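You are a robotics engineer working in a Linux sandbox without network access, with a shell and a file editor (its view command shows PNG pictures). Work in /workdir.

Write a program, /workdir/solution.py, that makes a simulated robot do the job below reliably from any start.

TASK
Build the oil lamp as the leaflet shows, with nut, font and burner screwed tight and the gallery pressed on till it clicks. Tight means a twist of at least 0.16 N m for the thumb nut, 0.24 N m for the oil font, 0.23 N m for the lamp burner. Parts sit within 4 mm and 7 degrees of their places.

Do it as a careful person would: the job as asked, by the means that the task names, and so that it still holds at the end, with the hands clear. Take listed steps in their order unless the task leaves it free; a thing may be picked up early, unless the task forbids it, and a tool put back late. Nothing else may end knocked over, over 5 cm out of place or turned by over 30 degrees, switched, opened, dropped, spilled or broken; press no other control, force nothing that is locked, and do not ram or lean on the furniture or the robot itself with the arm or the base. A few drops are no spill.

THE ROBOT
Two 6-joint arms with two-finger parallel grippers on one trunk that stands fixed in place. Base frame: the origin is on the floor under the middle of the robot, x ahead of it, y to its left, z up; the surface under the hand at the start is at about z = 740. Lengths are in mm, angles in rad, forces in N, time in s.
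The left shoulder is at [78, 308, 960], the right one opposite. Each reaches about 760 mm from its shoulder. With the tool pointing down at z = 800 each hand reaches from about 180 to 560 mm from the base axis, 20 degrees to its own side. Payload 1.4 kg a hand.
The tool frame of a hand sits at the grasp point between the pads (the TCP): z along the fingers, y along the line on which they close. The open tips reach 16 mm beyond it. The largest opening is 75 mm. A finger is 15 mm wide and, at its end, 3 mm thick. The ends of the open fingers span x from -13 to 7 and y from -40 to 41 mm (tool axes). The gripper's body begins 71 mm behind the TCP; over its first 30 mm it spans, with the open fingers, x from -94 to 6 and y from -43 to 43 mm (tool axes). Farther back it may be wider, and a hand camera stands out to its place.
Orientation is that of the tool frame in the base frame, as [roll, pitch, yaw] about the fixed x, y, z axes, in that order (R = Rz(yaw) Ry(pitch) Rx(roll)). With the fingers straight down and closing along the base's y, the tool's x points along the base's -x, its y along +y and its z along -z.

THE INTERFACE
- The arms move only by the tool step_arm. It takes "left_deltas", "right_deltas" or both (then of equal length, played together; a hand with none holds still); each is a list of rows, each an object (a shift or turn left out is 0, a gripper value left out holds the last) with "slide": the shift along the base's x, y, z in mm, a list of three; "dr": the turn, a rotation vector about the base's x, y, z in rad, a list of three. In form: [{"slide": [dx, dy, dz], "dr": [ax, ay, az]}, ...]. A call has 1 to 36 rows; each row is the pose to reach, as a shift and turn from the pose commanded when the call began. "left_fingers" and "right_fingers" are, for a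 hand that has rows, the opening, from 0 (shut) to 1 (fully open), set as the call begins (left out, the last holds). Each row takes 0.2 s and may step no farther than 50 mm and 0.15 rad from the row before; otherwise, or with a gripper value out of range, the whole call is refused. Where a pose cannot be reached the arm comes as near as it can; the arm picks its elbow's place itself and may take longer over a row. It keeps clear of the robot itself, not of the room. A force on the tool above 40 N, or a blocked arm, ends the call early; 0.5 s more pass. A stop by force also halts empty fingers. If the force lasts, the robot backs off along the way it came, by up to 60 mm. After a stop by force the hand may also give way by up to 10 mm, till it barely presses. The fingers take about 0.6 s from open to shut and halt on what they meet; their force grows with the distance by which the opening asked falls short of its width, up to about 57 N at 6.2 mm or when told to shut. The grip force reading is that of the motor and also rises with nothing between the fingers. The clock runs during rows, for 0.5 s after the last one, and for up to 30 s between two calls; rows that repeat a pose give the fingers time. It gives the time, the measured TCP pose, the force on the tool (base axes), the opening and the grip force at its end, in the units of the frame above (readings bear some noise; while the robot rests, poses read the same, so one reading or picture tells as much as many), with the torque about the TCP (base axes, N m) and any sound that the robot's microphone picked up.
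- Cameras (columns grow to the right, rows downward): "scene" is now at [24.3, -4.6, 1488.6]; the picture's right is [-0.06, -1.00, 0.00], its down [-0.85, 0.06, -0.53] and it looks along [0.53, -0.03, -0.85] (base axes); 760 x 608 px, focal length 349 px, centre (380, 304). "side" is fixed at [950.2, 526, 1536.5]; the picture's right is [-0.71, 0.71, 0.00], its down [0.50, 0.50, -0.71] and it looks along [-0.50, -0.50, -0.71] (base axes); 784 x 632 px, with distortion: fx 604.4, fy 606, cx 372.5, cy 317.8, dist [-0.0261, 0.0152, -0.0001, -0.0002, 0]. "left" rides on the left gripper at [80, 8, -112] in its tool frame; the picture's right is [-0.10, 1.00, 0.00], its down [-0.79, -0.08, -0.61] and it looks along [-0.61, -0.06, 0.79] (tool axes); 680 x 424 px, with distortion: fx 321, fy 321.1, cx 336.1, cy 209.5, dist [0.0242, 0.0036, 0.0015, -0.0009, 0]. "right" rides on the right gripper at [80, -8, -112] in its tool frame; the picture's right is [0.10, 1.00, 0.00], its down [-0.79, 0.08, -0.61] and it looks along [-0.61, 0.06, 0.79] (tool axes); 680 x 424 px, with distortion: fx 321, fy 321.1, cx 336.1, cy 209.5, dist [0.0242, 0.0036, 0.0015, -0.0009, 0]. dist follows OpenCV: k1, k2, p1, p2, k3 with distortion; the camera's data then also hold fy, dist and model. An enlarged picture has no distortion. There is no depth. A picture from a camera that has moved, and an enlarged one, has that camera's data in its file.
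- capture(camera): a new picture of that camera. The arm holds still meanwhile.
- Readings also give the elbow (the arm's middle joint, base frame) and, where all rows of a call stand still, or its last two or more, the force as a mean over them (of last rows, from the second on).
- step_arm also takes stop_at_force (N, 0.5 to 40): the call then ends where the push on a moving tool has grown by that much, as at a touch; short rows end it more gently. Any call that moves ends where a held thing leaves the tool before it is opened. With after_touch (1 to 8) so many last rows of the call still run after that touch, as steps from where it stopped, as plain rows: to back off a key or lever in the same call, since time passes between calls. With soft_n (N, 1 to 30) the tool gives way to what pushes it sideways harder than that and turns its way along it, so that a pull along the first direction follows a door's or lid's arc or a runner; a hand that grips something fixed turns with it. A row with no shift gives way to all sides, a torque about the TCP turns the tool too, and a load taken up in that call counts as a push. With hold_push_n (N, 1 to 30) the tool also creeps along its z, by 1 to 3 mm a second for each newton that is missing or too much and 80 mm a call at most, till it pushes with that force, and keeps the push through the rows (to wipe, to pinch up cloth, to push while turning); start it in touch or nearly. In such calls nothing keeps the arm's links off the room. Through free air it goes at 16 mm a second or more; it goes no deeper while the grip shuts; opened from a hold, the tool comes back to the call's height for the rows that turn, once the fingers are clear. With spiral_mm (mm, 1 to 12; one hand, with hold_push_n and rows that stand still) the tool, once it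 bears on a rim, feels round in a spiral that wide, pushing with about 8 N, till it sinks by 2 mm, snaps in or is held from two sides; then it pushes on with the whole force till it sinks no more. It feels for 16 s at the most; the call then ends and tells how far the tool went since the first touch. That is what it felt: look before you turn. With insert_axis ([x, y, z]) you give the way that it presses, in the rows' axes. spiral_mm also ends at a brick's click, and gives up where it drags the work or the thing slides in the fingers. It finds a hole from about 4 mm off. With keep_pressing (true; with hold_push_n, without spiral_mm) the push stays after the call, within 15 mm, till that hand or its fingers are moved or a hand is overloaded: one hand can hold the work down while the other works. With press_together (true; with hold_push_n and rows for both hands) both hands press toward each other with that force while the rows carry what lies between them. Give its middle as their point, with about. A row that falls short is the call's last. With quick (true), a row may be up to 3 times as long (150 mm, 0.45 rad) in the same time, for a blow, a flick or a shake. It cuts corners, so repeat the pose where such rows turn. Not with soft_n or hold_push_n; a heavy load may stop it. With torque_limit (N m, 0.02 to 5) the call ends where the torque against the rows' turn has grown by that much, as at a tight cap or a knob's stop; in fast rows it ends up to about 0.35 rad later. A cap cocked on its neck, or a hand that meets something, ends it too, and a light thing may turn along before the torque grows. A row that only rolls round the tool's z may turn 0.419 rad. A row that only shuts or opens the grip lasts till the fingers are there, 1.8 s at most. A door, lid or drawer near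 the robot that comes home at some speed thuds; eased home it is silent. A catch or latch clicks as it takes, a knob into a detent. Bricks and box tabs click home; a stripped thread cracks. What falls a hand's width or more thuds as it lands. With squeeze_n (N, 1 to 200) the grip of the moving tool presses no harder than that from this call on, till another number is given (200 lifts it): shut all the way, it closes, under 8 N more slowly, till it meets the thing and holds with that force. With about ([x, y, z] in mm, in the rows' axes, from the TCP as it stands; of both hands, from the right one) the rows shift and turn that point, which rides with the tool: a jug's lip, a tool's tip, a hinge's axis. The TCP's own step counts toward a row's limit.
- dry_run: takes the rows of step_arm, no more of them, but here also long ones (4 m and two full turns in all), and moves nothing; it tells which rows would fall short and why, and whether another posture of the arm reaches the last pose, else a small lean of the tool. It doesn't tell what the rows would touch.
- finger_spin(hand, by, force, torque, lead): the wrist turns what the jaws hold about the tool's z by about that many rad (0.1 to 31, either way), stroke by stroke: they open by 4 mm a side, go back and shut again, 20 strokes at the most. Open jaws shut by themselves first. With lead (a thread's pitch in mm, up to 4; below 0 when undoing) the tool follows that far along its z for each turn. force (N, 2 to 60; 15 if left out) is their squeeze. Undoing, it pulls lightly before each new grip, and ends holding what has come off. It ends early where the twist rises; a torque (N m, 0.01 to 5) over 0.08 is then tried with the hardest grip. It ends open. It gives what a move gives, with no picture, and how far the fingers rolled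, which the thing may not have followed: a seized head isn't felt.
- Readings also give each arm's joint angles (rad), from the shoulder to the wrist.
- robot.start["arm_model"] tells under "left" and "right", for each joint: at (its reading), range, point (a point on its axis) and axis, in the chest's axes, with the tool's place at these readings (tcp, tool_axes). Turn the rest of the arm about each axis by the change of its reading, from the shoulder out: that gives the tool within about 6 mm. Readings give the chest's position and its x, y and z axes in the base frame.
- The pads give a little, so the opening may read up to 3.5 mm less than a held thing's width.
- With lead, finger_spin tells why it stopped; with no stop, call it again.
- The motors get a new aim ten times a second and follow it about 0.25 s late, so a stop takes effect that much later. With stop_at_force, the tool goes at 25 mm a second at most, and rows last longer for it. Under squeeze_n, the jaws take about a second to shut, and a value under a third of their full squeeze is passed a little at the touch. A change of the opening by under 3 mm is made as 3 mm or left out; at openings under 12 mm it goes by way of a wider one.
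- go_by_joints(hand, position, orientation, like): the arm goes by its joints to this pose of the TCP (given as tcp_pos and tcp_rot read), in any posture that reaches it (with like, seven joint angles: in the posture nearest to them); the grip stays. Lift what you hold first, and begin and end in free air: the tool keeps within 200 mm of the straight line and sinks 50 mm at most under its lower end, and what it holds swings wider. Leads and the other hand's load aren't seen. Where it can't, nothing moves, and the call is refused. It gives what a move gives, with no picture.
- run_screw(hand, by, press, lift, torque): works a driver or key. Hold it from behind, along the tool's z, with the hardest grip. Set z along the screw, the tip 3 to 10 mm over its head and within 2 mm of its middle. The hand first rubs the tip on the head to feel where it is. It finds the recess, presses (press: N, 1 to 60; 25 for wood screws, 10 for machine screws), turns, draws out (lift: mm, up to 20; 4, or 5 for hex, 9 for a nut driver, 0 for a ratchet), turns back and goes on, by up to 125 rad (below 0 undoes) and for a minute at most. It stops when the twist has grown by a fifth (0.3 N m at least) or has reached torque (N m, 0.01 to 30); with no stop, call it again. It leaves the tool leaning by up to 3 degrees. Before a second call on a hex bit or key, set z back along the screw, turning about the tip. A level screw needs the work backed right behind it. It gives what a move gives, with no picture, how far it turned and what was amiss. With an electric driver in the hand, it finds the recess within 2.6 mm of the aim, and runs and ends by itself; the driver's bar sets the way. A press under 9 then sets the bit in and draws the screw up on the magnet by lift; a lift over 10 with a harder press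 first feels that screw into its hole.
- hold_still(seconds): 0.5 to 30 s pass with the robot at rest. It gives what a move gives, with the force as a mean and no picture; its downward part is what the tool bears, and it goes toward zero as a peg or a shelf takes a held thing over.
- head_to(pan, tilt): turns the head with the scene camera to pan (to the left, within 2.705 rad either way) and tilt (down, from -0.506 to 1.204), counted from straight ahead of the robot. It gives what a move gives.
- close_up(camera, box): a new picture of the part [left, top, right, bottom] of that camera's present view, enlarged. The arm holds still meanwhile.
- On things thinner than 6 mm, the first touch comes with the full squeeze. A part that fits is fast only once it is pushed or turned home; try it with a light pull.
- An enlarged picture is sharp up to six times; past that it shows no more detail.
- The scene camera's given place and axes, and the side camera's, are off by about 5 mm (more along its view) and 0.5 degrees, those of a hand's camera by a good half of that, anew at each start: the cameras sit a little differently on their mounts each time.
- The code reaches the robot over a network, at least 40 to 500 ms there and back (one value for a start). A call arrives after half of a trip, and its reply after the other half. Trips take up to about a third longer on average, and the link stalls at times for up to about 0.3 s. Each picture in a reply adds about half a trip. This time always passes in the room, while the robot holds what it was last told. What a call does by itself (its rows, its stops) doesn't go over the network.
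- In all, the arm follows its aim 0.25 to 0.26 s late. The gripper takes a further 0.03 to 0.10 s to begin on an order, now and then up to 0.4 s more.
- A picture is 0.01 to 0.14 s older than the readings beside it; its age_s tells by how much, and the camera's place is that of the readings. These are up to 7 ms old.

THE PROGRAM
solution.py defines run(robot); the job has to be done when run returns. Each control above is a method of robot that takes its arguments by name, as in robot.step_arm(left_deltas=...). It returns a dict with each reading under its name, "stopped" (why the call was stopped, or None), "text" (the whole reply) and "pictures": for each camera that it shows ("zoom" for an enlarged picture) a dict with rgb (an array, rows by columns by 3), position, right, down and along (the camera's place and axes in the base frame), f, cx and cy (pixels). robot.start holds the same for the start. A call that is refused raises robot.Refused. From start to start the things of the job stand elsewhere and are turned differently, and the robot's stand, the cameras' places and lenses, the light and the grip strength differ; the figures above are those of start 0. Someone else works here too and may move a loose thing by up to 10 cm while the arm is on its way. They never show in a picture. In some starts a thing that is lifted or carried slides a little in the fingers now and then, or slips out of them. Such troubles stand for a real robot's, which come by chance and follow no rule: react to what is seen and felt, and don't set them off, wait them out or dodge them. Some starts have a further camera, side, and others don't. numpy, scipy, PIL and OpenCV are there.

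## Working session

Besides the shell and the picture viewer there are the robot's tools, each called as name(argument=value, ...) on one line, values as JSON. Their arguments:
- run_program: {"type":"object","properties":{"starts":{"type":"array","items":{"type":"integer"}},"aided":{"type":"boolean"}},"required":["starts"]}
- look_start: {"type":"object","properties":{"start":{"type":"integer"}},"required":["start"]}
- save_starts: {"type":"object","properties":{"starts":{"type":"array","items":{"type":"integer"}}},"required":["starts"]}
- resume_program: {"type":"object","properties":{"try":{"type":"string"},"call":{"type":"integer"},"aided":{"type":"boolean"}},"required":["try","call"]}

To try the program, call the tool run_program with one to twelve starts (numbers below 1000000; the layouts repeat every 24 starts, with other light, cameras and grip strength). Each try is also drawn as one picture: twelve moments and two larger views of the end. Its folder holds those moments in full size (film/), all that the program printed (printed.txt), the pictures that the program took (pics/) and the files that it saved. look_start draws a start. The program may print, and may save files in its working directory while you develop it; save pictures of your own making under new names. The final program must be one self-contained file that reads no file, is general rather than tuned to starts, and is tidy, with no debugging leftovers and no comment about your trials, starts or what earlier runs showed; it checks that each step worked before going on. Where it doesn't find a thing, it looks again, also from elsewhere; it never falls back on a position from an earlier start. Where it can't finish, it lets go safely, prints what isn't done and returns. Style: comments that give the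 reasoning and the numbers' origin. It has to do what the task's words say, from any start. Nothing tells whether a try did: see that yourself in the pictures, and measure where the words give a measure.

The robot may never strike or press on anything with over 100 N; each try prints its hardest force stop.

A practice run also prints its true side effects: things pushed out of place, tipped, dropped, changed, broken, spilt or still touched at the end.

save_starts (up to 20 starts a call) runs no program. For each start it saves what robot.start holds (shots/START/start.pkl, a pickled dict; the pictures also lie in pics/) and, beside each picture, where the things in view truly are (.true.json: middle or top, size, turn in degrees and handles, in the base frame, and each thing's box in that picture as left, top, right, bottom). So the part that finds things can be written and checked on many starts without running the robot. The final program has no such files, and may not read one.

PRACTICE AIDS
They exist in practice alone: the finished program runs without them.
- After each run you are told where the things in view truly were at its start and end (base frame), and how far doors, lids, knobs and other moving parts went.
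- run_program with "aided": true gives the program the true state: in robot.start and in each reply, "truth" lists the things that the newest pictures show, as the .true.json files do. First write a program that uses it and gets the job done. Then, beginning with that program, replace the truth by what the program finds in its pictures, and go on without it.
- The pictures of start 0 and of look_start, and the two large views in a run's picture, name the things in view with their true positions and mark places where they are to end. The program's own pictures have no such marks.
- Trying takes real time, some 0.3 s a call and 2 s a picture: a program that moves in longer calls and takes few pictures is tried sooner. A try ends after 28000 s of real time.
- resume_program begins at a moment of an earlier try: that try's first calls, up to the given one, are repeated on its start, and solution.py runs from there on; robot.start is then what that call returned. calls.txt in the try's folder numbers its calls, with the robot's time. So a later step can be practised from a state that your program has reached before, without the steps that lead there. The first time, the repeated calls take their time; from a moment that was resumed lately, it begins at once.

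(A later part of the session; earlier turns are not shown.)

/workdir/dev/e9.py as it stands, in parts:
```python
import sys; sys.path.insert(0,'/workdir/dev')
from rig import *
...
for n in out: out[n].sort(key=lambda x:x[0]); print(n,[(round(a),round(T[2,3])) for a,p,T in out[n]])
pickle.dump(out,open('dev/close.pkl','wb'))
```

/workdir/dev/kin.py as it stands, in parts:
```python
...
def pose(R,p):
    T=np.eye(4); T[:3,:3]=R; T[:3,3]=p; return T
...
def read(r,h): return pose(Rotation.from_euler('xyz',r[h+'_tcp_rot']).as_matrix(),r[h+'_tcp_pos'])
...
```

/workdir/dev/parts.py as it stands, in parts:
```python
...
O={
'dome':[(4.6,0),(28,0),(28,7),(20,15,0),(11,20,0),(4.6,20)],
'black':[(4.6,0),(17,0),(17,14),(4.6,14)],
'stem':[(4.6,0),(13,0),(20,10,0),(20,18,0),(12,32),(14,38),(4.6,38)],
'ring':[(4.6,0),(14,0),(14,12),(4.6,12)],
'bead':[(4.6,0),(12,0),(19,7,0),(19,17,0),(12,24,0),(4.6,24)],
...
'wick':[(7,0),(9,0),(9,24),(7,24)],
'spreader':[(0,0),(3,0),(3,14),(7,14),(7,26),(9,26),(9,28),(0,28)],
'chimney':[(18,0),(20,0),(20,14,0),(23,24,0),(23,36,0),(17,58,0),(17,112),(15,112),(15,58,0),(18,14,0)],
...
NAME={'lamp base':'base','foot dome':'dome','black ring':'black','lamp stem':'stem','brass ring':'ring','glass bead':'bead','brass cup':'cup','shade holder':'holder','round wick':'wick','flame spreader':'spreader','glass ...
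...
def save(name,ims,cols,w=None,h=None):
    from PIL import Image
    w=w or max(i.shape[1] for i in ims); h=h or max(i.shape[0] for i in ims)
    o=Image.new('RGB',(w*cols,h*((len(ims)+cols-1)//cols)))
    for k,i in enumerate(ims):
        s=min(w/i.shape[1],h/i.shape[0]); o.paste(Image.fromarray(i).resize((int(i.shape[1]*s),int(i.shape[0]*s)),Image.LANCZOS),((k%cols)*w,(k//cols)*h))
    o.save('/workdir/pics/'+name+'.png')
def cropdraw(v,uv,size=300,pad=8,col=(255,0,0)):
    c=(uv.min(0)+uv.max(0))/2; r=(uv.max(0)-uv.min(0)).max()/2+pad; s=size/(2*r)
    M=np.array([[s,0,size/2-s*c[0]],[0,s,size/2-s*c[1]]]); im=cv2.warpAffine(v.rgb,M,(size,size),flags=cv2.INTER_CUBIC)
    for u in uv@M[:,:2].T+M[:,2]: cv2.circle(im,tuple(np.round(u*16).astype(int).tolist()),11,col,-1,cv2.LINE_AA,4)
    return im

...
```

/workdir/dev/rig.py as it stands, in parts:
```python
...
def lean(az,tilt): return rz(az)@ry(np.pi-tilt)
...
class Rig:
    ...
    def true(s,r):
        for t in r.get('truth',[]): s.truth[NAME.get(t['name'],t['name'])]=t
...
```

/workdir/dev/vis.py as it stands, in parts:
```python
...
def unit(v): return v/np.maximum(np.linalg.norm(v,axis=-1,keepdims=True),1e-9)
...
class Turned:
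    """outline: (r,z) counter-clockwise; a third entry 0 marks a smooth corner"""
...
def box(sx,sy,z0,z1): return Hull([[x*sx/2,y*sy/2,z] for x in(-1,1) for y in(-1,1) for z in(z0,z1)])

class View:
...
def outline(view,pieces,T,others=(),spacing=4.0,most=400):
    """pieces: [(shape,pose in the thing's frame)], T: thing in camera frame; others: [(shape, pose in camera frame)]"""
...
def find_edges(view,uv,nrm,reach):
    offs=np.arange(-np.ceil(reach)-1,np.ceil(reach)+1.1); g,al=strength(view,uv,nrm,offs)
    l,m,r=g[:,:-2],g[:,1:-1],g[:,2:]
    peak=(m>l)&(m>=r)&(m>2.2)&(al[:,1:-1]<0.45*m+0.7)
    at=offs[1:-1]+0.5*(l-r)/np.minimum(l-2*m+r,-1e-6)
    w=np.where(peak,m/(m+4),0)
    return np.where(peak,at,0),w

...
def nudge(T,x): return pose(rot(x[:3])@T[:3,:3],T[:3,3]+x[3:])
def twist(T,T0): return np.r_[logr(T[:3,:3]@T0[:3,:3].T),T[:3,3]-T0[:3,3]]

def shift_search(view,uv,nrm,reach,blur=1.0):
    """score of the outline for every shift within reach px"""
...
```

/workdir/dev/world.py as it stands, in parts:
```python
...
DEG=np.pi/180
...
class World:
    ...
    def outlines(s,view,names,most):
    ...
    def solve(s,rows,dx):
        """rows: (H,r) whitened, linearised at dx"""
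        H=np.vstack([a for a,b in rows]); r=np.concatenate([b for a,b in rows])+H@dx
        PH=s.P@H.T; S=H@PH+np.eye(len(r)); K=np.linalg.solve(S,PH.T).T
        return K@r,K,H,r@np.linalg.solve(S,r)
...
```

View /workdir/pics/a.png

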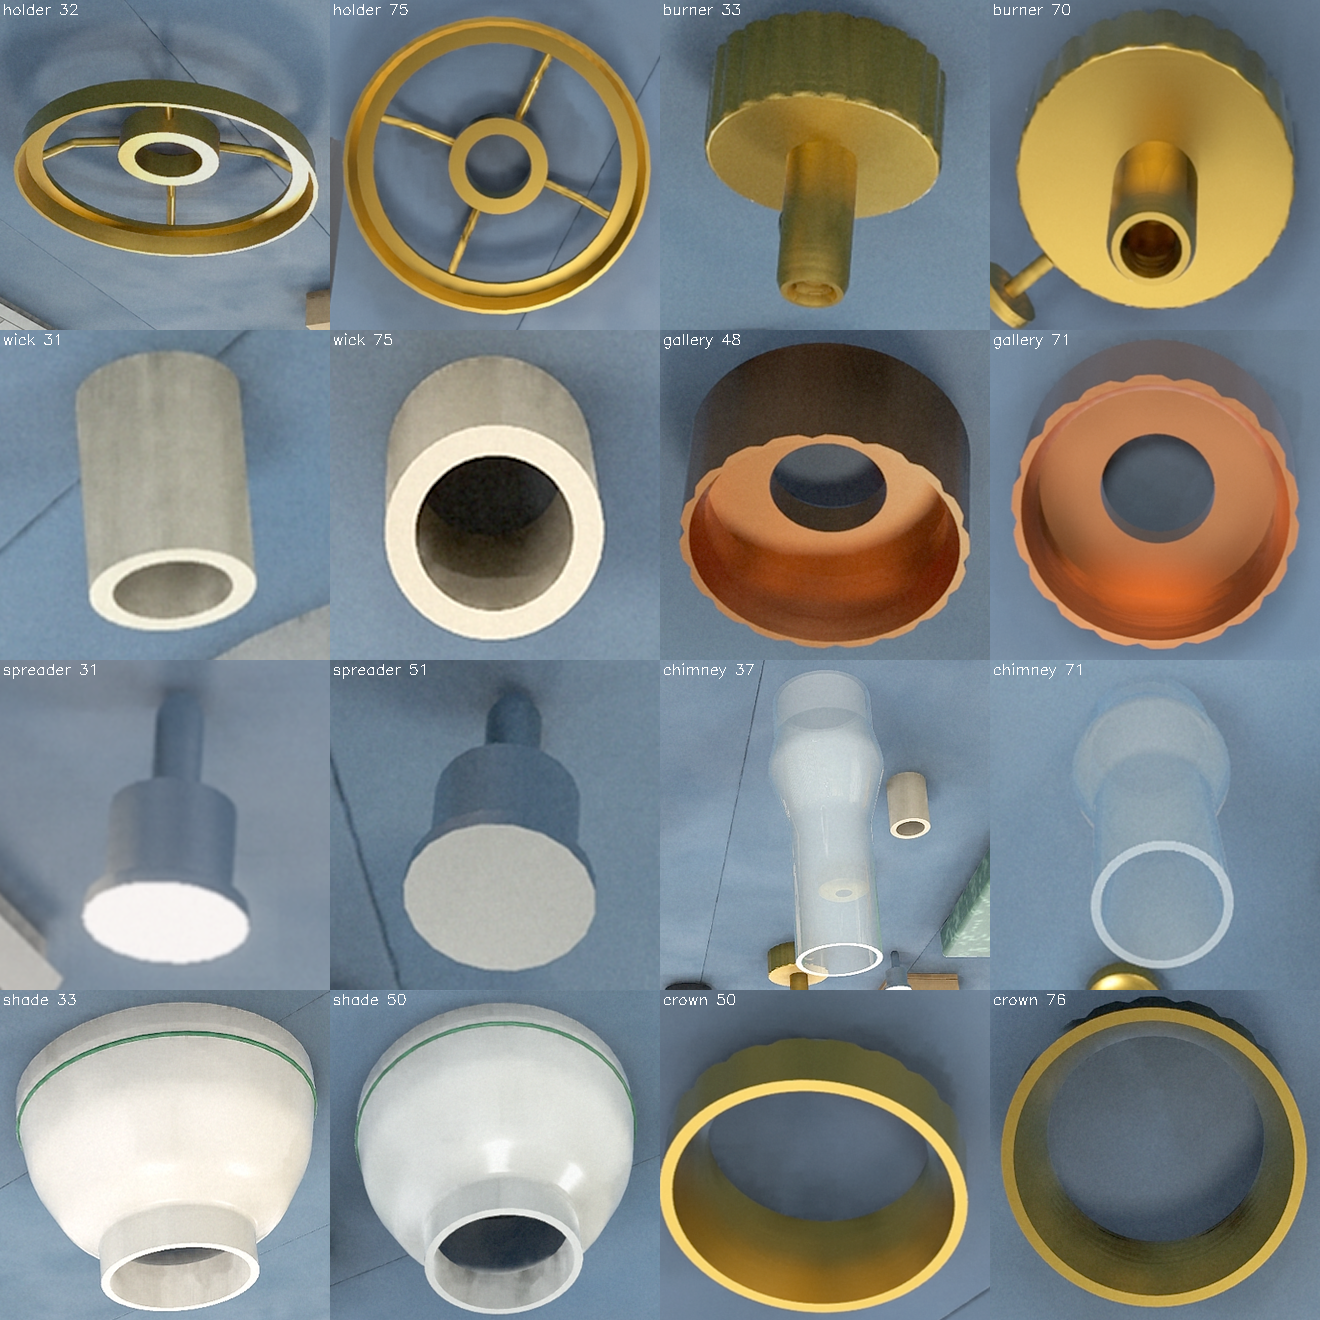

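```bash
cd /workdir; export OPENBLAS_NUM_THREADS=1; cat > dev/fit.py <<'E'
import sys; sys.path.insert(0,'/workdir/dev')
from rig import *
def fit(outlines,views,prior=1.0,fixed=(),sched=(1.5,1.2,1,.8,.6,.5,.4,.3,.25,.2,.2),pose_sig=(0.002,2.,1.)):
    """outlines: list of outlines; equal numbers are tied. views: [(View,T,others)]"""
    keys=sorted({(a,v[a]) for o in outlines for v in o for a in(0,1) if v[a]!=0 and (a,v[a]) not in fixed}); ix={k:i for i,k in enumerate(keys)}
    x=np.array([k[1] for k in keys],float); x0=x.copy(); n=len(keys); Ts=[v[1].copy() for v in views]
    def build(): return [[tuple(x[ix[(a,v[a])]] if (a,v[a]) in ix else v[a] for a in(0,1))+tuple(v[2:]) for v in o] for o in outlines]
    for k,(v,T,oth) in enumerate(views):
        X,uv,nr,tag=outline(v,[(Turned(o),I) for o in build()],T,oth,most=150); R=int(3*v.f/T[2,3]); S=shift_search(v,uv,nr,R,0.4*v.f/T[2,3]); y,xx=np.unravel_index(S.argmax(),S.shape)
        Ts[k][:2,3]+=np.array([xx-R,y-R])*T[2,3]/v.f
    for tol in sched:
        pieces=[(Turned(o),I) for o in build()]; N=n+6*len(views); H=np.zeros((N,N)); g=np.zeros(N); sup=[]
        for k,(v,T0,oth) in enumerate(views):
            T=Ts[k]; X,uv,nr,tag=outline(v,pieces,T,oth,spacing=3,most=1000); px=v.f/T[2,3]; t=max(tol*px,0.8)
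            at,w=find_edges(v,uv,nr,2*t); w=w*np.exp(-0.5*(at/t)**2); j=w.argmax(1); i=np.arange(len(j)); at,w=at[i,j],w[i,j]; sup.append((w>.25).mean())
            A=np.zeros((len(X),N)); J=jac(v,T,X,nr); A[:,n+6*k:n+6*k+6]=J; gl=J[:,3:]@T[:3,:3]; gr=(gl[:,:2]*unit(X[:,:2])).sum(1); gz=gl[:,2]
            for m in range(len(X)):
                o=outlines[int(tag[m,0])]; i0=int(np.floor(tag[m,1]+1e-9)); f=tag[m,1]-i0
                for vv,ww in((o[i0],1-f),(o[(i0+1)%len(o)],f)):
                    if (0,vv[0]) in ix: A[m,ix[(0,vv[0])]]+=ww*gr[m]
                    if (1,vv[1]) in ix: A[m,ix[(1,vv[1])]]+=ww*gz[m]
            w=w/t**2/5; H+=(A.T*w)@A; g+=(A.T*w)@at
            p=1/np.array([pose_sig[0]]*3+[pose_sig[1]]*2+[pose_sig[2]])**2; s=slice(n+6*k,n+6*k+6); H[s,s]+=np.diag(p); g[s]-=p*twist(T,T0)
        H[:n,:n]+=np.eye(n)/prior**2; g[:n]-=(x-x0)/prior**2
        d=np.linalg.solve(H,g); x+=d[:n]
        for k in range(len(views)): Ts[k]=nudge(Ts[k],d[n+6*k:n+6*k+6])
    sd=np.sqrt(np.diag(np.linalg.inv(H)))[:n]
    res=[[tuple(round(float(a),1) if i<2 else a for i,a in enumerate(v)) for v in o] for o in build()]
    return res,Ts,sup,{k:s for k,s in zip(keys,sd) if s>0.3}
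G0={
'dome':[[(4.6,0),(28,0),(28,8),(20,16),(11,19.5,0),(4.6,20)]],
'black':[[(4.6,0),(10,0,0),(17,2.5),(17,11.5),(10,14,0),(4.6,14)]],
'stem':[[(4.6,0),(13.1,0),(20,10,0),(20,18,0),(11.5,32,0),(13,38),(4.6,38)]],
'ring':[[(4.6,0),(8,0,0),(14,2),(14,10),(8,12,0),(4.6,12)]],
'bead':[[(4.6,0),(12,0),(19,7),(19,17),(12,24),(4.6,24)]],
'cup':[[(4.6,0),(14,0),(25,8),(25,14.5),(4.6,14.5)]],
'nut':[[(4.2,0),(13.7,0),(13.7,12),(4.2,12)]],
'font':[[(0,0),(14,0),(14,5),(29,12,0),(36,26),(32,40,0),(20,50,0),(13,52),(13,71),(12.2,72),(9.5,72),(9.5,56),(0,56)]],
'burner':[[(0,0),(19.7,0),(19.7,15.5),(5.5,15.5),(5.5,39),(4.6,41),(3.5,41),(3.5,20),(0,20)]],
'wick':[[(6.4,0),(9,0),(9,24),(6.4,24)]],
'spreader':[[(0,0),(2.7,0),(2.7,14),(7,14),(7,26),(9,26),(9,28),(0,28)]],
'chimney':[[(17,0),(19,0),(19,14,0),(23,24,0),(23,36,0),(16,58,0),(16,112),(14,112),(14,58,0),(17,14,0)]],
'shade':[[(54,0),(57,0),(57,10),(52,34,0),(42,52,0),(27,63),(27,76),(24.5,76),(24.5,60),(54,10,0)]],
'crown':[[(22,0),(26,0),(29.5,10,0),(29.5,19),(27,19)]],
'gallery':[[(10,0),(23.7,0),(23.7,22),(21.5,22),(21.5,7),(10,7)]],
'holder':[[(13.5,0),(20,0),(20,10),(13.5,10)],[(52,14),(62,14),(62,26),(60.5,26),(59,17),(52,17)]],
}
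if __name__=='__main__':
    C=pickle.load(open('dev/close.pkl','rb')); ims=[]
    for n in sys.argv[1].split(','):
        vs=[(View(p),T,[]) for el,p,T in C[n] if not(n=='nut' and el<50)]
        res,Ts,sup,weak=fit(G0[n],vs); print(f"'{n}':",str(res).replace(' ',''),np.round(sup,2),{k:round(float(v),1) for k,v in weak.items()})
        for k in(0,-1):
            X,uv,nr,tag=outline(vs[k][0],[(Turned(o),I) for o in res],Ts[k],spacing=7); ims.append(cropdraw(vs[k][0],uv,330,12))
    save('a',ims,4)
E
python dev/fit.py dome,black,stem,ring,bead,cup,nut,font
```

```text
'dome': [[(4.5,0.0),(27.9,0.0),(27.9,8.8),(20.2,16.1),(11.0,19.5,0),(4.5,20.2)]] [0.83 0.83 0.83 0.81 0.9 ] {(0, 11): 1.0, (1, 19.5): 1.0}
'black': [[(4.5,0.0),(10.0,0.0,0),(17.0,1.8),(17.0,11.9),(10.0,14.0,0),(4.5,14.0)]] [0.96 0.96 0.96 0.98 0.95 0.96] {(0, 10): 1.0}
'stem': [[(4.5,0.0),(13.4,0.0),(19.9,7.1,0),(19.9,17.8,0),(11.5,32.2,0),(13.1,37.9),(4.5,37.9)]] [0.95 0.96 0.99 0.99] {(1, 32): 0.3}
'ring': [[(4.5,0.0),(8.0,0.0,0),(14.0,1.8),(14.0,9.8),(8.0,11.9,0),(4.5,11.9)]] [0.97 1.   0.97 0.94] {(0, 8): 1.0, (1, 2): 0.3}
'bead': [[(4.5,0.0),(12.1,0.0),(18.7,6.2),(18.7,17.8),(12.1,24.1),(4.5,24.1)]] [0.72 0.86 0.87 0.83 0.83] {}
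'cup': [[(4.5,0.0),(14.0,0.0),(24.9,6.7),(24.9,14.1),(4.5,14.1)]] [0.88 0.84 0.88 0.91] {(0, 14): 1.0, (1, 8): 0.3, (1, 14.5): 0.3}
'nut': [[(4.4,0.0),(14.1,0.0),(14.1,11.9),(4.4,11.9)]] [0.72 0.78 0.7 ] {}
'font': [[(0.0,0.0),(13.9,0.0),(13.9,5.0),(28.3,12.1,0),(36.2,26.5),(31.4,40.8,0),(20.4,49.9,0),(13.6,49.1),(13.6,70.2),(12.6,71.2),(9.5,71.2),(9.5,59.1),(0.0,59.1)]] [0.83 0.84 0.9  0.91 0.92 0.91] {(0, 14): 0.4, (0, 20): 0.8, (1, 5): 1.0, (1, 12): 0.3, (1, 40): 0.3, (1, 50): 0.6, (1, 56): 0.3}
```

View /workdir/pics/a.png

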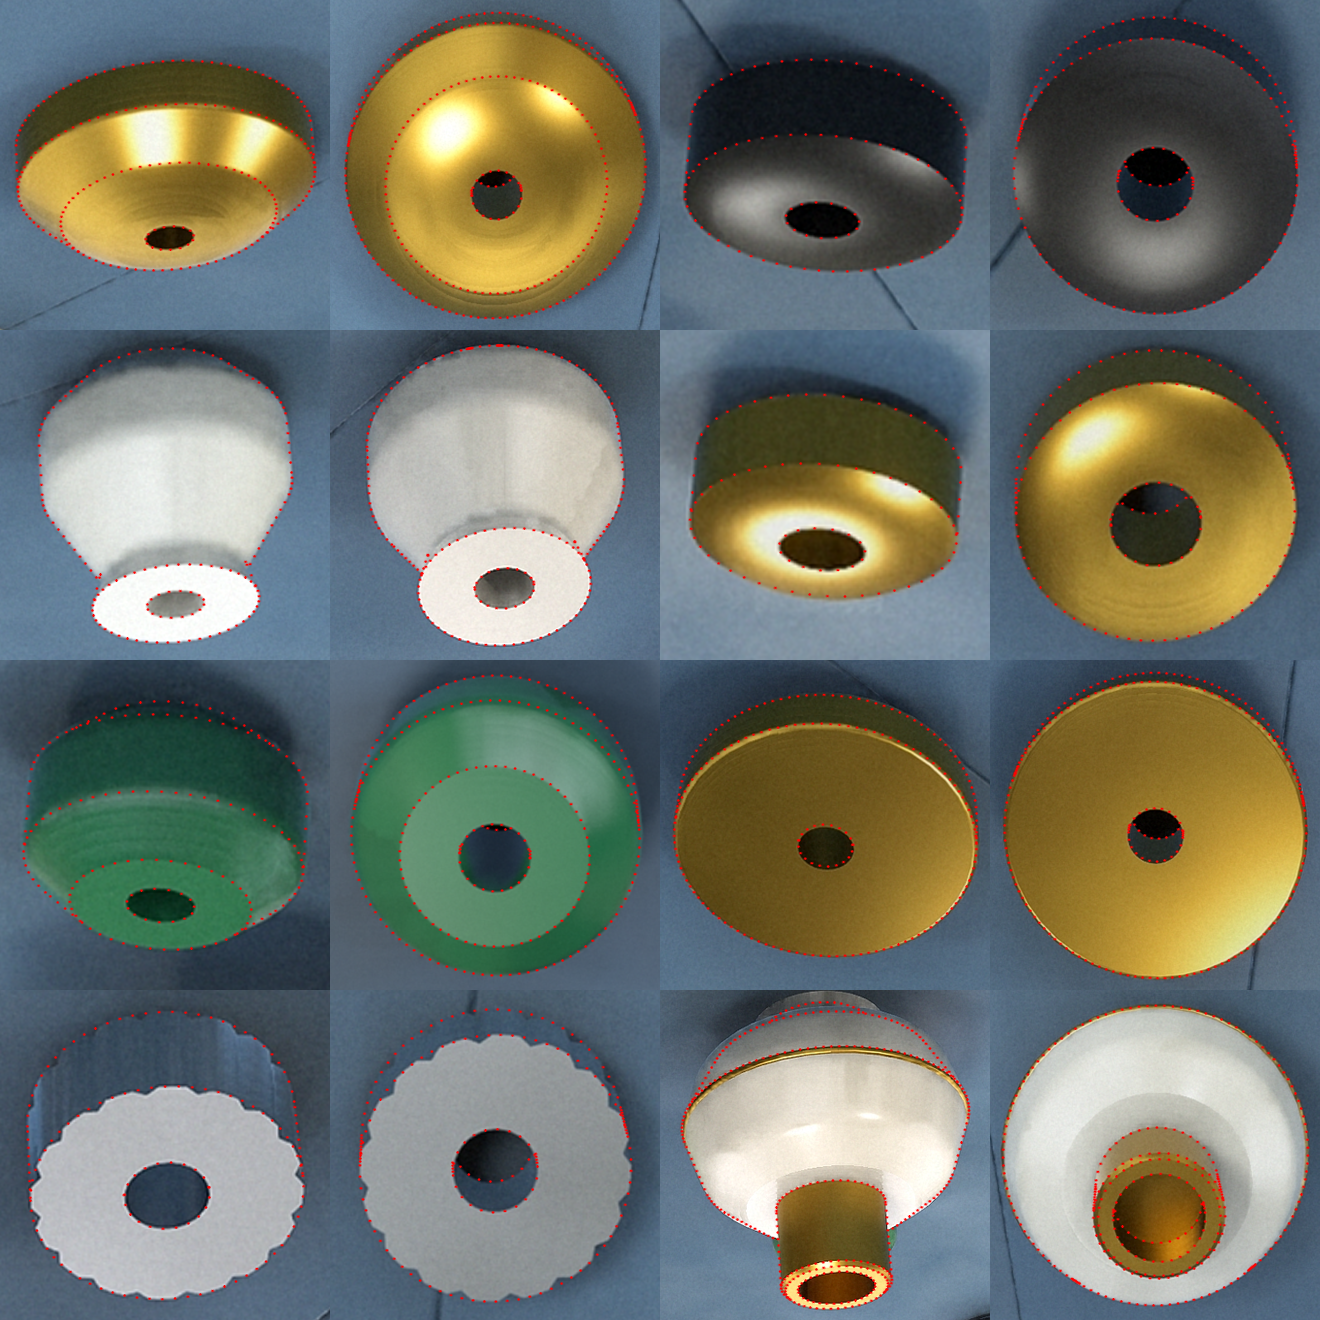

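```bash
cd /workdir; export OPENBLAS_NUM_THREADS=1; python dev/fit.py holder,burner,wick,gallery,spreader,chimney,shade,crown
```

```text
'holder': [[(14.2,0.0),(21.2,0.0),(21.2,11.7),(14.2,11.7)],[(52.2,15.2),(62.8,15.2),(62.8,25.7),(61.1,25.7),(58.8,17.7),(52.2,17.7)]] [0.86 0.77 0.73 0.8  0.89] {}
'burner': [[(0.0,0.0),(19.7,0.0),(19.7,16.4),(5.9,16.4),(5.9,40.9),(4.1,41.9),(4.1,41.9),(4.1,20.0),(0.0,20.0)]] [0.81 0.83 0.83 0.88 0.88] {(1, 20): 1.0}
'wick': [[(6.5,0.0),(9.1,0.0),(9.1,24.0),(6.5,24.0)]] [0.99 0.99 0.99 1.   0.94 0.94] {}
'gallery': [[(10.0,0.0),(24.2,0.0),(24.2,22.1),(22.6,22.1),(22.6,8.0),(10.0,8.0)]] [0.78 0.74 0.78 0.79] {}
'spreader': [[(0.0,0.0),(2.7,0.0),(2.7,13.1),(7.0,13.1),(7.0,27.2),(9.1,27.2),(9.1,27.2),(0.0,27.2)]] [0.91 0.92 0.89 0.91] {(1, 14): 0.3, (1, 26): 0.3, (1, 28): 0.3}
'chimney': [[(17.0,0.0),(19.7,0.0),(19.7,14.1,0),(22.3,26.4,0),(22.3,34.5,0),(15.9,57.0,0),(15.9,112.5),(13.8,112.5),(13.8,57.0,0),(17.0,14.1,0)]] [0.82 0.98 0.96 0.74 0.74] {(0, 17): 1.0, (1, 14): 0.7, (1, 24): 0.7, (1, 36): 0.5, (1, 58): 0.6}
'shade': [[(52.5,0.0),(57.1,0.0),(57.1,11.3),(52.3,32.4,0),(41.2,51.6,0),(25.9,59.3),(25.9,76.3),(25.9,76.3),(25.9,58.1),(52.5,11.3,0)]] [0.9  0.87 0.83 0.79] {(0, 54): 0.5, (1, 34): 0.4, (1, 52): 0.3}
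'crown': [[(22.1,0.0),(24.8,0.0),(29.8,7.2,0),(29.8,19.0),(27.3,19.0)]] [0.93 0.92 0.91 0.88] {}/workdir/dev/vis.py:43: RuntimeWarning: invalid value encountered in divide
  along=(r*d[:,0]+z*d[:,1])/(d*d).sum(1)
```

View /workdir/pics/a.png

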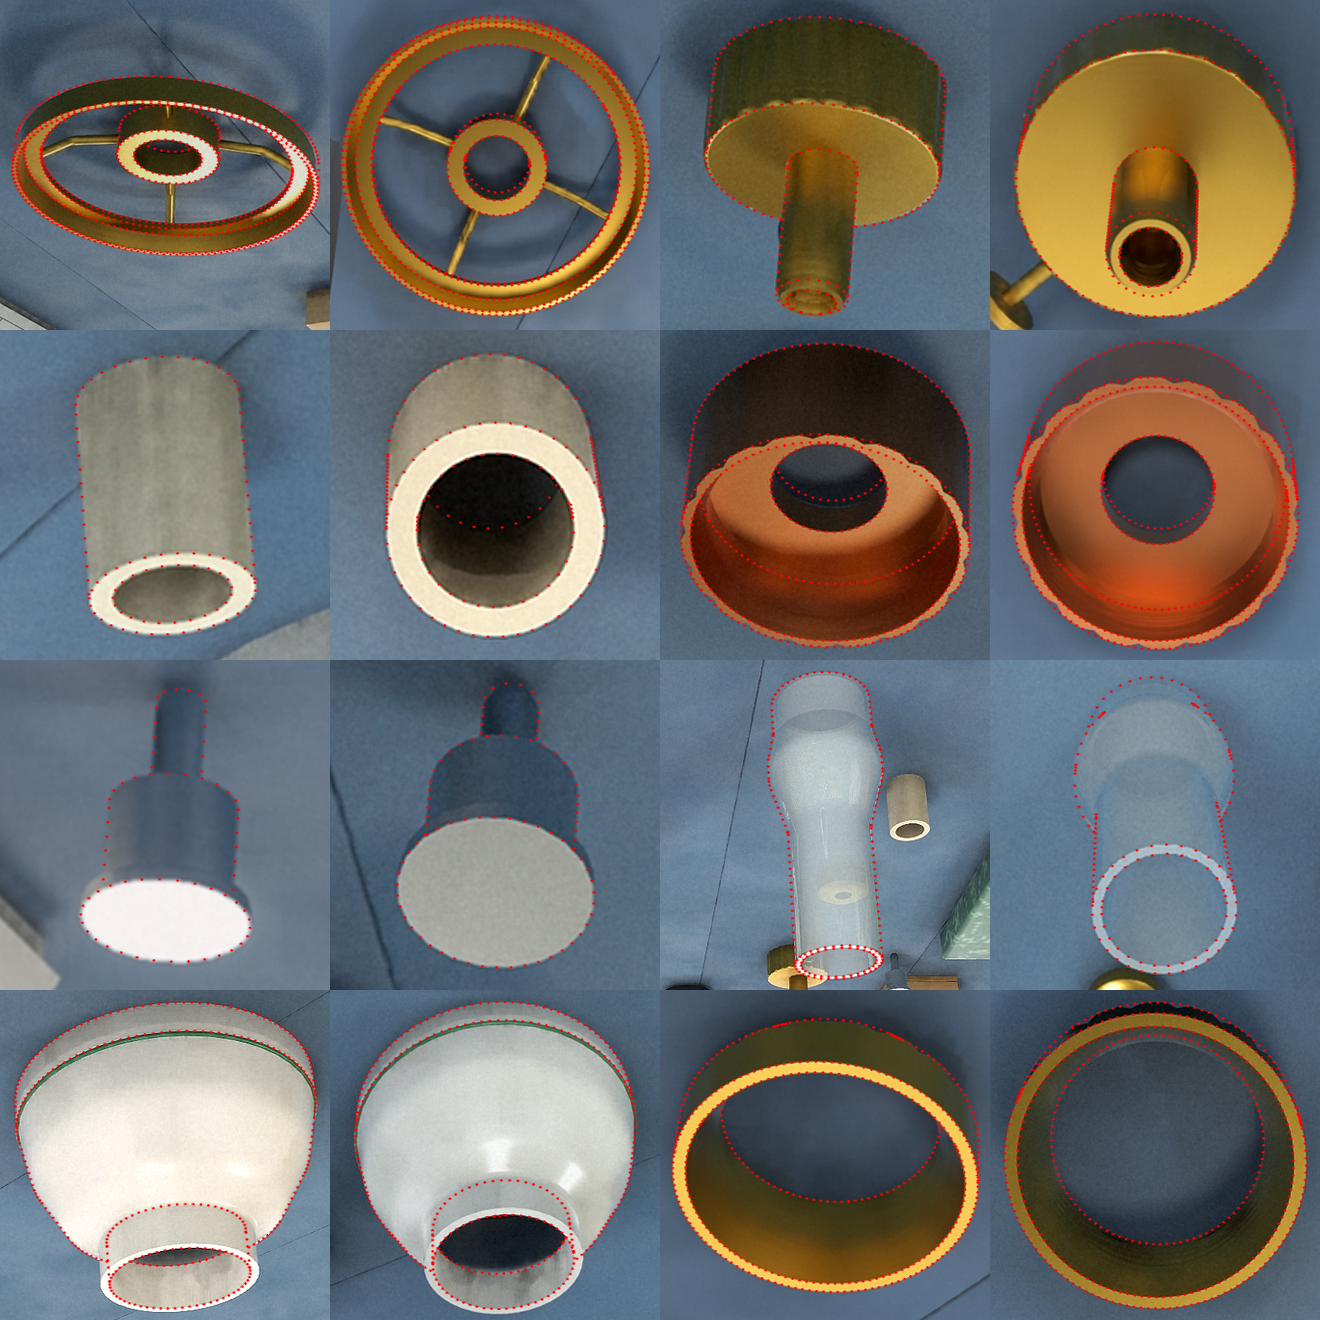

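```bash
cd /workdir; export OPENBLAS_NUM_THREADS=1; python - <<'E'
import re
s=open('dev/fit.py').read()
def rep(n,new):
    global s
    s=re.sub(r"^'%s':.*$"%n,"'%s':%s,"%(n,new),s,flags=re.M)
rep('shade',"[[(54,0),(57.1,0),(57.1,11.3),(52.3,32.4,0),(41.2,51.6,0),(28.5,60),(28.5,76),(25.9,76),(25.9,58.1),(54,11.3,0)]]")
rep('spreader',"[[(0,0),(2.7,0),(2.7,13),(7,13),(7,25.5),(9,25.5),(9,27.8),(0,27.8)]]")
rep('burner',"[[(0,0),(19.7,0),(19.7,16),(6,16),(6,39),(5,41),(3.6,41),(3.6,20),(0,20)]]")
rep('font',"[[(0,0),(14,0),(14.1,5),(29,9,0),(35,20,0),(36.2,26.5),(35,30,0),(31.4,41,0),(21,50,0),(13.6,50),(13.6,70.5),(12.6,72),(9.5,72),(9.5,59),(0,59)]]")
rep('crown',"[[(22.1,0),(25,0),(25,6),(29.8,6),(29.8,19),(27.3,19)]]")
open('dev/fit.py','w').write(s.replace("vs=[(View","kw={} if n in('font','crown') else dict(sched=(.6,.5,.4,.3,.25,.2,.2)); vs=[(View").replace("fit(G0[n],vs)","fit(G0[n],vs,**kw)").replace("for k in(0,-1):","for k in(0,1,-1):").replace("ims,4)","ims,5)").replace("330,12","300,12"))
E
python dev/fit.py shade,spreader,burner,font,crown
```

```text
'shade': [[(54.0,0.0),(57.2,0.0),(57.2,11.3),(52.4,32.1,0),(41.2,51.3,0),(29.1,61.0),(29.1,76.1),(25.9,76.1),(25.9,57.9),(54.0,11.3,0)]] [0.98 0.95 0.91 0.86] {(0, 54): 0.4, (1, 32.4): 0.4, (1, 51.6): 0.4}
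'spreader': [[(0.0,0.0),(2.7,0.0),(2.7,13.2),(7.0,13.2),(7.0,25.4),(9.1,25.4),(9.1,27.4),(0.0,27.4)]] [0.81 0.89 0.88 0.89] {}
'burner': [[(0.0,0.0),(19.7,0.0),(19.7,16.4),(6.0,16.4),(6.0,39.1),(5.3,41.8),(4.1,41.8),(4.1,20.0),(0.0,20.0)]] [0.8  0.84 0.84 0.87 0.89] {(1, 20): 1.0}
'font': [[(0.0,0.0),(14.0,0.0),(14.1,5.0),(29.7,10.0,0),(34.2,18.9,0),(36.1,26.3),(34.2,32.9,0),(31.0,41.3,0),(21.5,48.9,0),(13.6,48.9),(13.6,70.0),(12.6,71.0),(9.5,71.0),(9.5,59.0),(0.0,59.0)]] [0.84 0.85 0.91 0.92 0.93 0.9 ] {(0, 14): 1.0, (0, 14.1): 1.0, (1, 5): 1.0, (1, 9): 0.4, (1, 20): 0.6, (1, 26.5): 0.3, (1, 30): 0.6, (1, 41): 0.3, (1, 50): 0.3, (1, 59): 0.3, (1, 70.5): 0.3, (1, 72): 0.3}
'crown': [[(22.1,0.0),(24.5,0.0),(24.5,7.1),(29.8,7.1),(29.8,19.0),(27.3,19.0)]] [0.94 0.93 0.91 0.89] {}
```

View /workdir/pics/a.png

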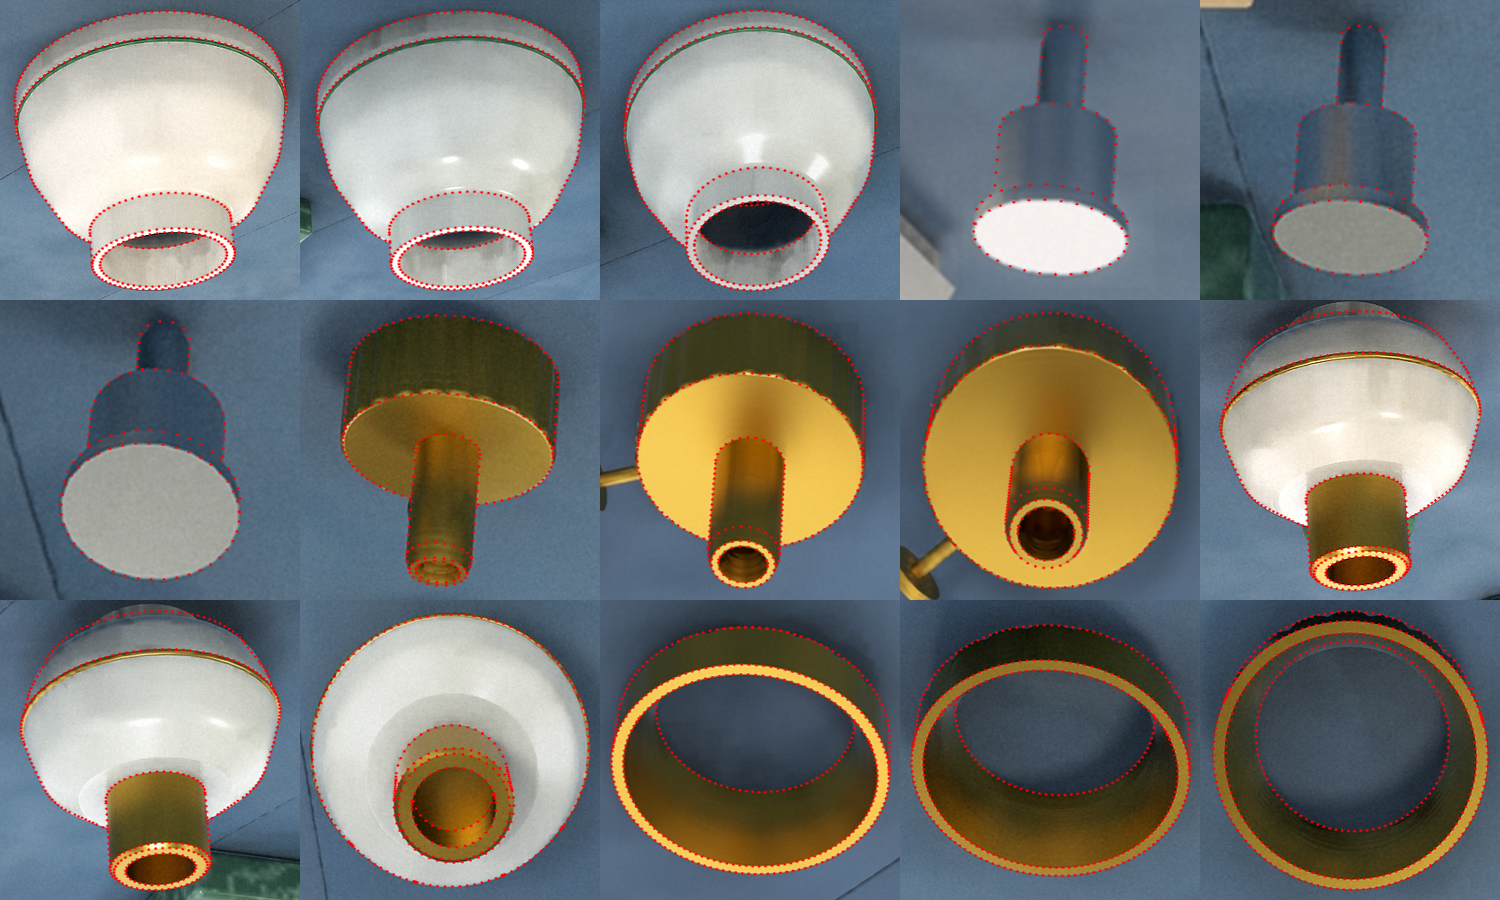

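```bash
cd /workdir; export OPENBLAS_NUM_THREADS=1; python - <<'E'
import re
s=open('dev/fit.py').read()
s=re.sub(r"^'font':.*$","'font':[[(0,0),(17,0),(17,5),(28,11,0),(34.2,20,0),(36.1,27.3),(34.2,34,0),(31,42.3,0),(21.5,50,0),(13.6,50),(13.6,71),(12.6,72),(9.5,72),(9.5,60),(0,60)]],",s,flags=re.M)
open('dev/fit.py','w').write(s)
E
python dev/fit.py font
cat > dev/e11.py <<'E'
import sys; sys.path.insert(0,'/workdir/dev')
from rig import *
G=np.array([1.5,0,8.])
def P(r,z,az,t): R=lean(az,t); return pose(R,np.array([60+r,300,z])-R@G)
print('feasible tilt (deg) at heading; rows: grip z, cols: r')
rs=range(200,741,40); print('     ',*['%8d'%r for r in rs])
for z in (748,800,890,925,965,1000,1030,1075,1110,1170):
    row=[]
    for r in rs:
        g=[t for t in range(-25,91) if ok(ik('left',P(r,z,0,t*DEG)),0.06)]; row.append('%3d..%-3d'%(g[0],g[-1]) if g else '    -   ')
    print('%5d'%z,*row)
print('turn range about the vertical (deg)')
for z in (890,965,985):
  for t in (0,15,25,35,45):
    row=[]
    for r in rs:
        a=0
        while a<180 and ok(ik('left',P(r,z,a*DEG,t*DEG)),0.06): a+=2
        row.append('%8d'%(2*a))
    print(z,'%2d'%t,*row)
E
python dev/e11.py
```

```text
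'font': [[(0.0,0.0),(17.3,0.0),(17.3,5.0),(30.8,13.2,0),(33.2,17.4,0),(36.0,27.4),(33.2,36.8,0),(30.6,42.8,0),(21.4,50.0,0),(13.5,50.0),(13.5,71.0),(12.6,72.1),(9.4,72.1),(9.4,60.1),(0.0,60.1)]] [0.93 0.94 0.94 0.95 0.93 0.9 ] {(1, 5): 1.0, (1, 20): 0.4, (1, 34): 0.4}
feasible tilt (deg) at heading; rows: grip z, cols: r
           200      240      280      320      360      400      440      480      520      560      600      640      680      720
  748 -25..29  -25..38  -25..50  -25..58  -25..62  -19..66  -11..70   -1..74    8..78   17..83   26..89   36..90   46..90   59..90 
  800 -25..35  -25..42  -25..51  -25..62  -23..68  -16..71   -8..75    0..78    9..82   18..87   27..90   37..90   47..90   58..90 
  890 -25..58  -25..59  -24..63  -19..70  -13..81   -7..83   -1..85    6..88   15..90   24..90   32..90   41..90   50..90   61..90 
  925 -25..64  -22..68  -17..70  -13..75   -8..85   -2..88    3..90   10..90   18..90   27..90   35..90   44..90   53..90   63..90 
  965 -14..69  -12..78   -9..79   -5..82   -1..90    3..90    9..90   15..90   23..90   31..90   39..90   47..90   56..90   66..90 
 1000  -3..73   -3..85   -1..86    2..89    5..90    9..90   14..90   19..90   27..90   35..90   43..90   51..90   59..90   69..90 
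 1030   6..78    5..89    6..90    8..90   10..90   14..90   18..90   24..90   31..90   39..90   46..90   54..90   62..90   72..90 
 1075  19..85   17..90   16..90   17..90   19..90   22..90   26..90   31..90   38..90   45..90   52..90   59..90   68..90   78..90 
 1110  28..90   25..90   24..90   24..90   25..90   28..90   32..90   37..90   43..90   50..90   57..90   64..90   72..90   82..90 
 1170  41..90   38..90   36..90   36..90   37..90   39..90   42..90   48..90   53..90   59..90   66..90   73..90   81..90      -   
turn range about the vertical (deg)
890  0      256      252      248      244      244      244      240        0        0        0        0        0        0        0
890 15      228      228      228      228      228      228      228      200       52        0        0        0        0        0
890 25      208      212      216      216      216      220      216      184      144       60        0        0        0        0
890 35      188      196      200      200      204      208      196      176      156      116       60        0        0        0
890 45      168      176      180      188      188      192      184      172      156      132      104       60        0        0
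965  0      256      252      248      244      244        0        0        0        0        0        0        0        0        0
965 15      228      228      228      228      224      192      148       56        0        0        0        0        0        0
965 25      204      212      212      208      196      180      160      132       76        0        0        0        0        0
965 35      180      188      192      188      184      176      164      148      124       76        0        0        0        0
965 45      160      172      176      176      176      168      160      152      136      112       76        0        0        0
985  0      256      252      248      244        0        0        0        0        0        0        0        0        0        0
985 15      204      216      220      208      192      160      112        0        0        0        0        0        0        0
985 25      180      192      192      188      180      164      144      116       32        0        0        0        0        0
985 35      164      172      176      176      172      164      152      136      112       56        0        0        0        0
985 45      144      160      168      168      168      160      156      144      132      104       64        0        0        0
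```

```bash
cd /workdir; export OPENBLAS_NUM_THREADS=1
python - <<'E'
import re
s=open('dev/parts.py').read()
a=s.index("O={"); b=s.index("NAME=")
new='''O={
'dome':[[(4.5,0),(28,0),(28,8.8),(20.2,16),(11,19.5,0),(4.5,20)]],
'black':[[(4.5,0),(10,0,0),(17,2),(17,12),(10,14,0),(4.5,14)]],
'stem':[[(4.5,0),(13.4,0),(19.9,7.1,0),(19.9,17.8,0),(11.5,32.2,0),(13.1,38),(4.5,38)]],
'ring':[[(4.5,0),(8,0,0),(14,2),(14,10),(8,12,0),(4.5,12)]],
'bead':[[(4.5,0),(12.1,0),(18.7,6.2),(18.7,17.8),(12.1,24),(4.5,24)]],
'cup':[[(4.5,0),(13,0),(25,6.7),(25,14.1),(4.5,14.1)]],
'nut':[[(4.4,0),(14,0),(14,12),(4.4,12)]],
'font':[[(0,0),(17.3,0),(17.3,5),(30.8,13.2,0),(33.2,17.4,0),(36,27.4),(33.2,36.8,0),(30.6,42.8,0),(21.4,50,0),(13.5,50),(13.5,71),(12.6,72),(9.4,72),(9.4,60),(0,60)]],
'holder':[[(14.2,0),(21.2,0),(21.2,11.8),(14.2,11.8)],[(52.2,15.2),(62.8,15.2),(62.8,25.7),(61.1,25.7),(58.8,17.7),(52.2,17.7)]],
'burner':[[(0,0),(19.7,0),(19.7,16.2),(6,16.2),(6,39),(5.3,41.5),(4.1,41.5),(4.1,20),(0,20)]],
'wick':[[(6.5,0),(9.1,0),(9.1,24),(6.5,24)]],
'gallery':[[(10,0),(24.2,0),(24.2,22),(22.6,22),(22.6,8),(10,8)]],
'spreader':[[(0,0),(2.7,0),(2.7,13.3),(7,13.3),(7,25.5),(9.1,25.5),(9.1,27.5),(0,27.5)]],
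'chimney':[[(17.7,0),(19.7,0),(19.7,14,0),(22.5,26,0),(22.5,34.5,0),(15.9,57,0),(15.9,112.2),(13.8,112.2),(13.8,57,0),(17.7,14,0)]],
'shade':[[(54,0),(57.2,0),(57.2,11.3),(52.4,32.1,0),(41.2,51.3,0),(29.1,61),(29.1,76),(25.9,76),(25.9,58),(54,11.3,0)]],
'crown':[[(22.1,0),(24.5,0),(24.5,7),(29.8,7),(29.8,19),(27.3,19)]],
}
PARTS={k:[(Turned(o),I) for o in v] for k,v in O.items()}
PARTS['base']=[(box(130,130,0,20),I),(Turned([(0,20),(4,20),(4,165),(2,168),(0,168)]),I)]
'''
open('dev/parts.py','w').write(s[:a]+new+s[b:])
E
cat > dev/e12.py <<'E'
import sys; sys.path.insert(0,'/workdir/dev')
from rig import *
import json
for st in range(12):
    t=json.load(open(f'shots/{st}/pics/000_scene.true.json')); t=t if isinstance(t,list) else t['things']
    d={NAME[x['name']]:x for x in t if x['name'] in NAME}
    print(st,'base',d['base']['centre'][:2],d['base']['yaw'],' '.join('%s:%s%d'%(n[:4],'L' if x['centre'][1]>0 else 'R',np.hypot(x['centre'][0]-60,abs(x['centre'][1])-300)) for n,x in sorted(d.items())))
print(d['base']); 
E
ls shots/0 shots/0/pics; python dev/e12.py
```

```text
shots/0:
pics
start.pkl

shots/0/pics:
000_left.json
000_left.png
000_left.true.json
000_right.json
000_right.png
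000_right.true.json
000_scene.json
000_scene.png
000_scene.true.json
000_side.json
000_side.png
000_side.true.json
0 base [593.0, 67.0] -72.0 base:L581 bead:L342 blac:L392 burn:R361 chim:L256 crow:R288 cup:R297 dome:L433 font:L370 hold:R503 nut:L321 ring:L229 shad:L555 spre:R654 stem:L615 wick:L456
1 base [466.0, 24.0] -92.0 base:L490 bead:R363 blac:R231 burn:R337 chim:L336 crow:R437 cup:R328 dome:L334 font:L405 hold:R523 nut:L618 ring:L212 shad:L638 spre:L607 stem:L430 wick:L386
2 base [545.0, 199.0] 173.0 base:L495 bead:R371 blac:R586 burn:R490 chim:L649 crow:R256 cup:R462 dome:L340 font:L377 hold:R564 nut:L411 ring:L479 shad:L567 spre:L534 stem:L320 wick:L322
3 base [411.0, 117.0] 169.0 base:L395 bead:L491 blac:L556 burn:R440 chim:L465 crow:R362 cup:L601 dome:L283 font:L625 hold:R538 nut:L389 ring:L506 shad:L631 spre:R553 stem:L472 wick:L390
4 base [541.0, 111.0] -172.0 base:L516 bead:L422 blac:R602 burn:L387 chim:L467 crow:R257 cup:L249 dome:L323 font:L510 hold:R539 nut:L333 ring:L313 shad:L640 spre:L659 stem:L367 wick:L388
5 base [394.0, 198.0] 125.0 base:L349 bead:L403 blac:L351 burn:R372 chim:L273 crow:R432 cup:R292 dome:L240 font:L538 hold:R522 nut:L361 ring:L341 shad:L614 spre:R420 stem:L204 wick:L391
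6 base [480.0, 140.0] -90.0 base:L449 bead:R380 blac:R321 burn:L573 chim:L270 crow:R318 cup:L360 dome:L247 font:L424 hold:R522 nut:L290 ring:L321 shad:L549 spre:L524 stem:L409 wick:L580
7 base [628.0, 58.0] -86.0 base:L617 bead:R409 blac:R398 burn:R493 chim:L402 crow:R290 cup:R386 dome:L580 font:L350 hold:R536 nut:L331 ring:L492 shad:L659 spre:R549 stem:L526 wick:L466
8 base [426.0, 9.0] -6.0 base:L467 bead:R303 blac:R294 burn:R644 chim:L345 crow:R412 cup:R563 dome:L601 font:L441 hold:R538 nut:L326 ring:R314 shad:L631 spre:R609 stem:L427 wick:L250
9 base [710.0, 98.0] -104.0 base:L680 bead:R463 blac:R590 burn:L417 chim:L404 crow:R688 cup:R355 dome:L536 font:L467 hold:R589 nut:L601 ring:L406 shad:L599 spre:L526 stem:L470 wick:L424
10 base [372.0, 123.0] 169.0 base:L358 bead:R205 blac:R603 burn:R362 chim:L502 crow:R352 cup:L512 dome:L267 font:L435 hold:R483 nut:L486 ring:L292 shad:L563 spre:L382 stem:L185 wick:L381
11 base [478.0, 40.0] -90.0 base:L492 bead:R300 blac:R346 burn:R396 chim:L411 crow:R444 cup:L338 dome:L252 font:L620 hold:R510 nut:L460 ring:L401 shad:L509 spre:R313 stem:L254 wick:L515
{'name': 'lamp base', 'centre': [478.0, 40.0, 824.0], 'size': [130.0, 130.0, 168.0], 'yaw': -90.0, 'tilt': 0, 'foot_top_z': [740.0, 908.0], 'box': [333, 257, 380, 313]}
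```

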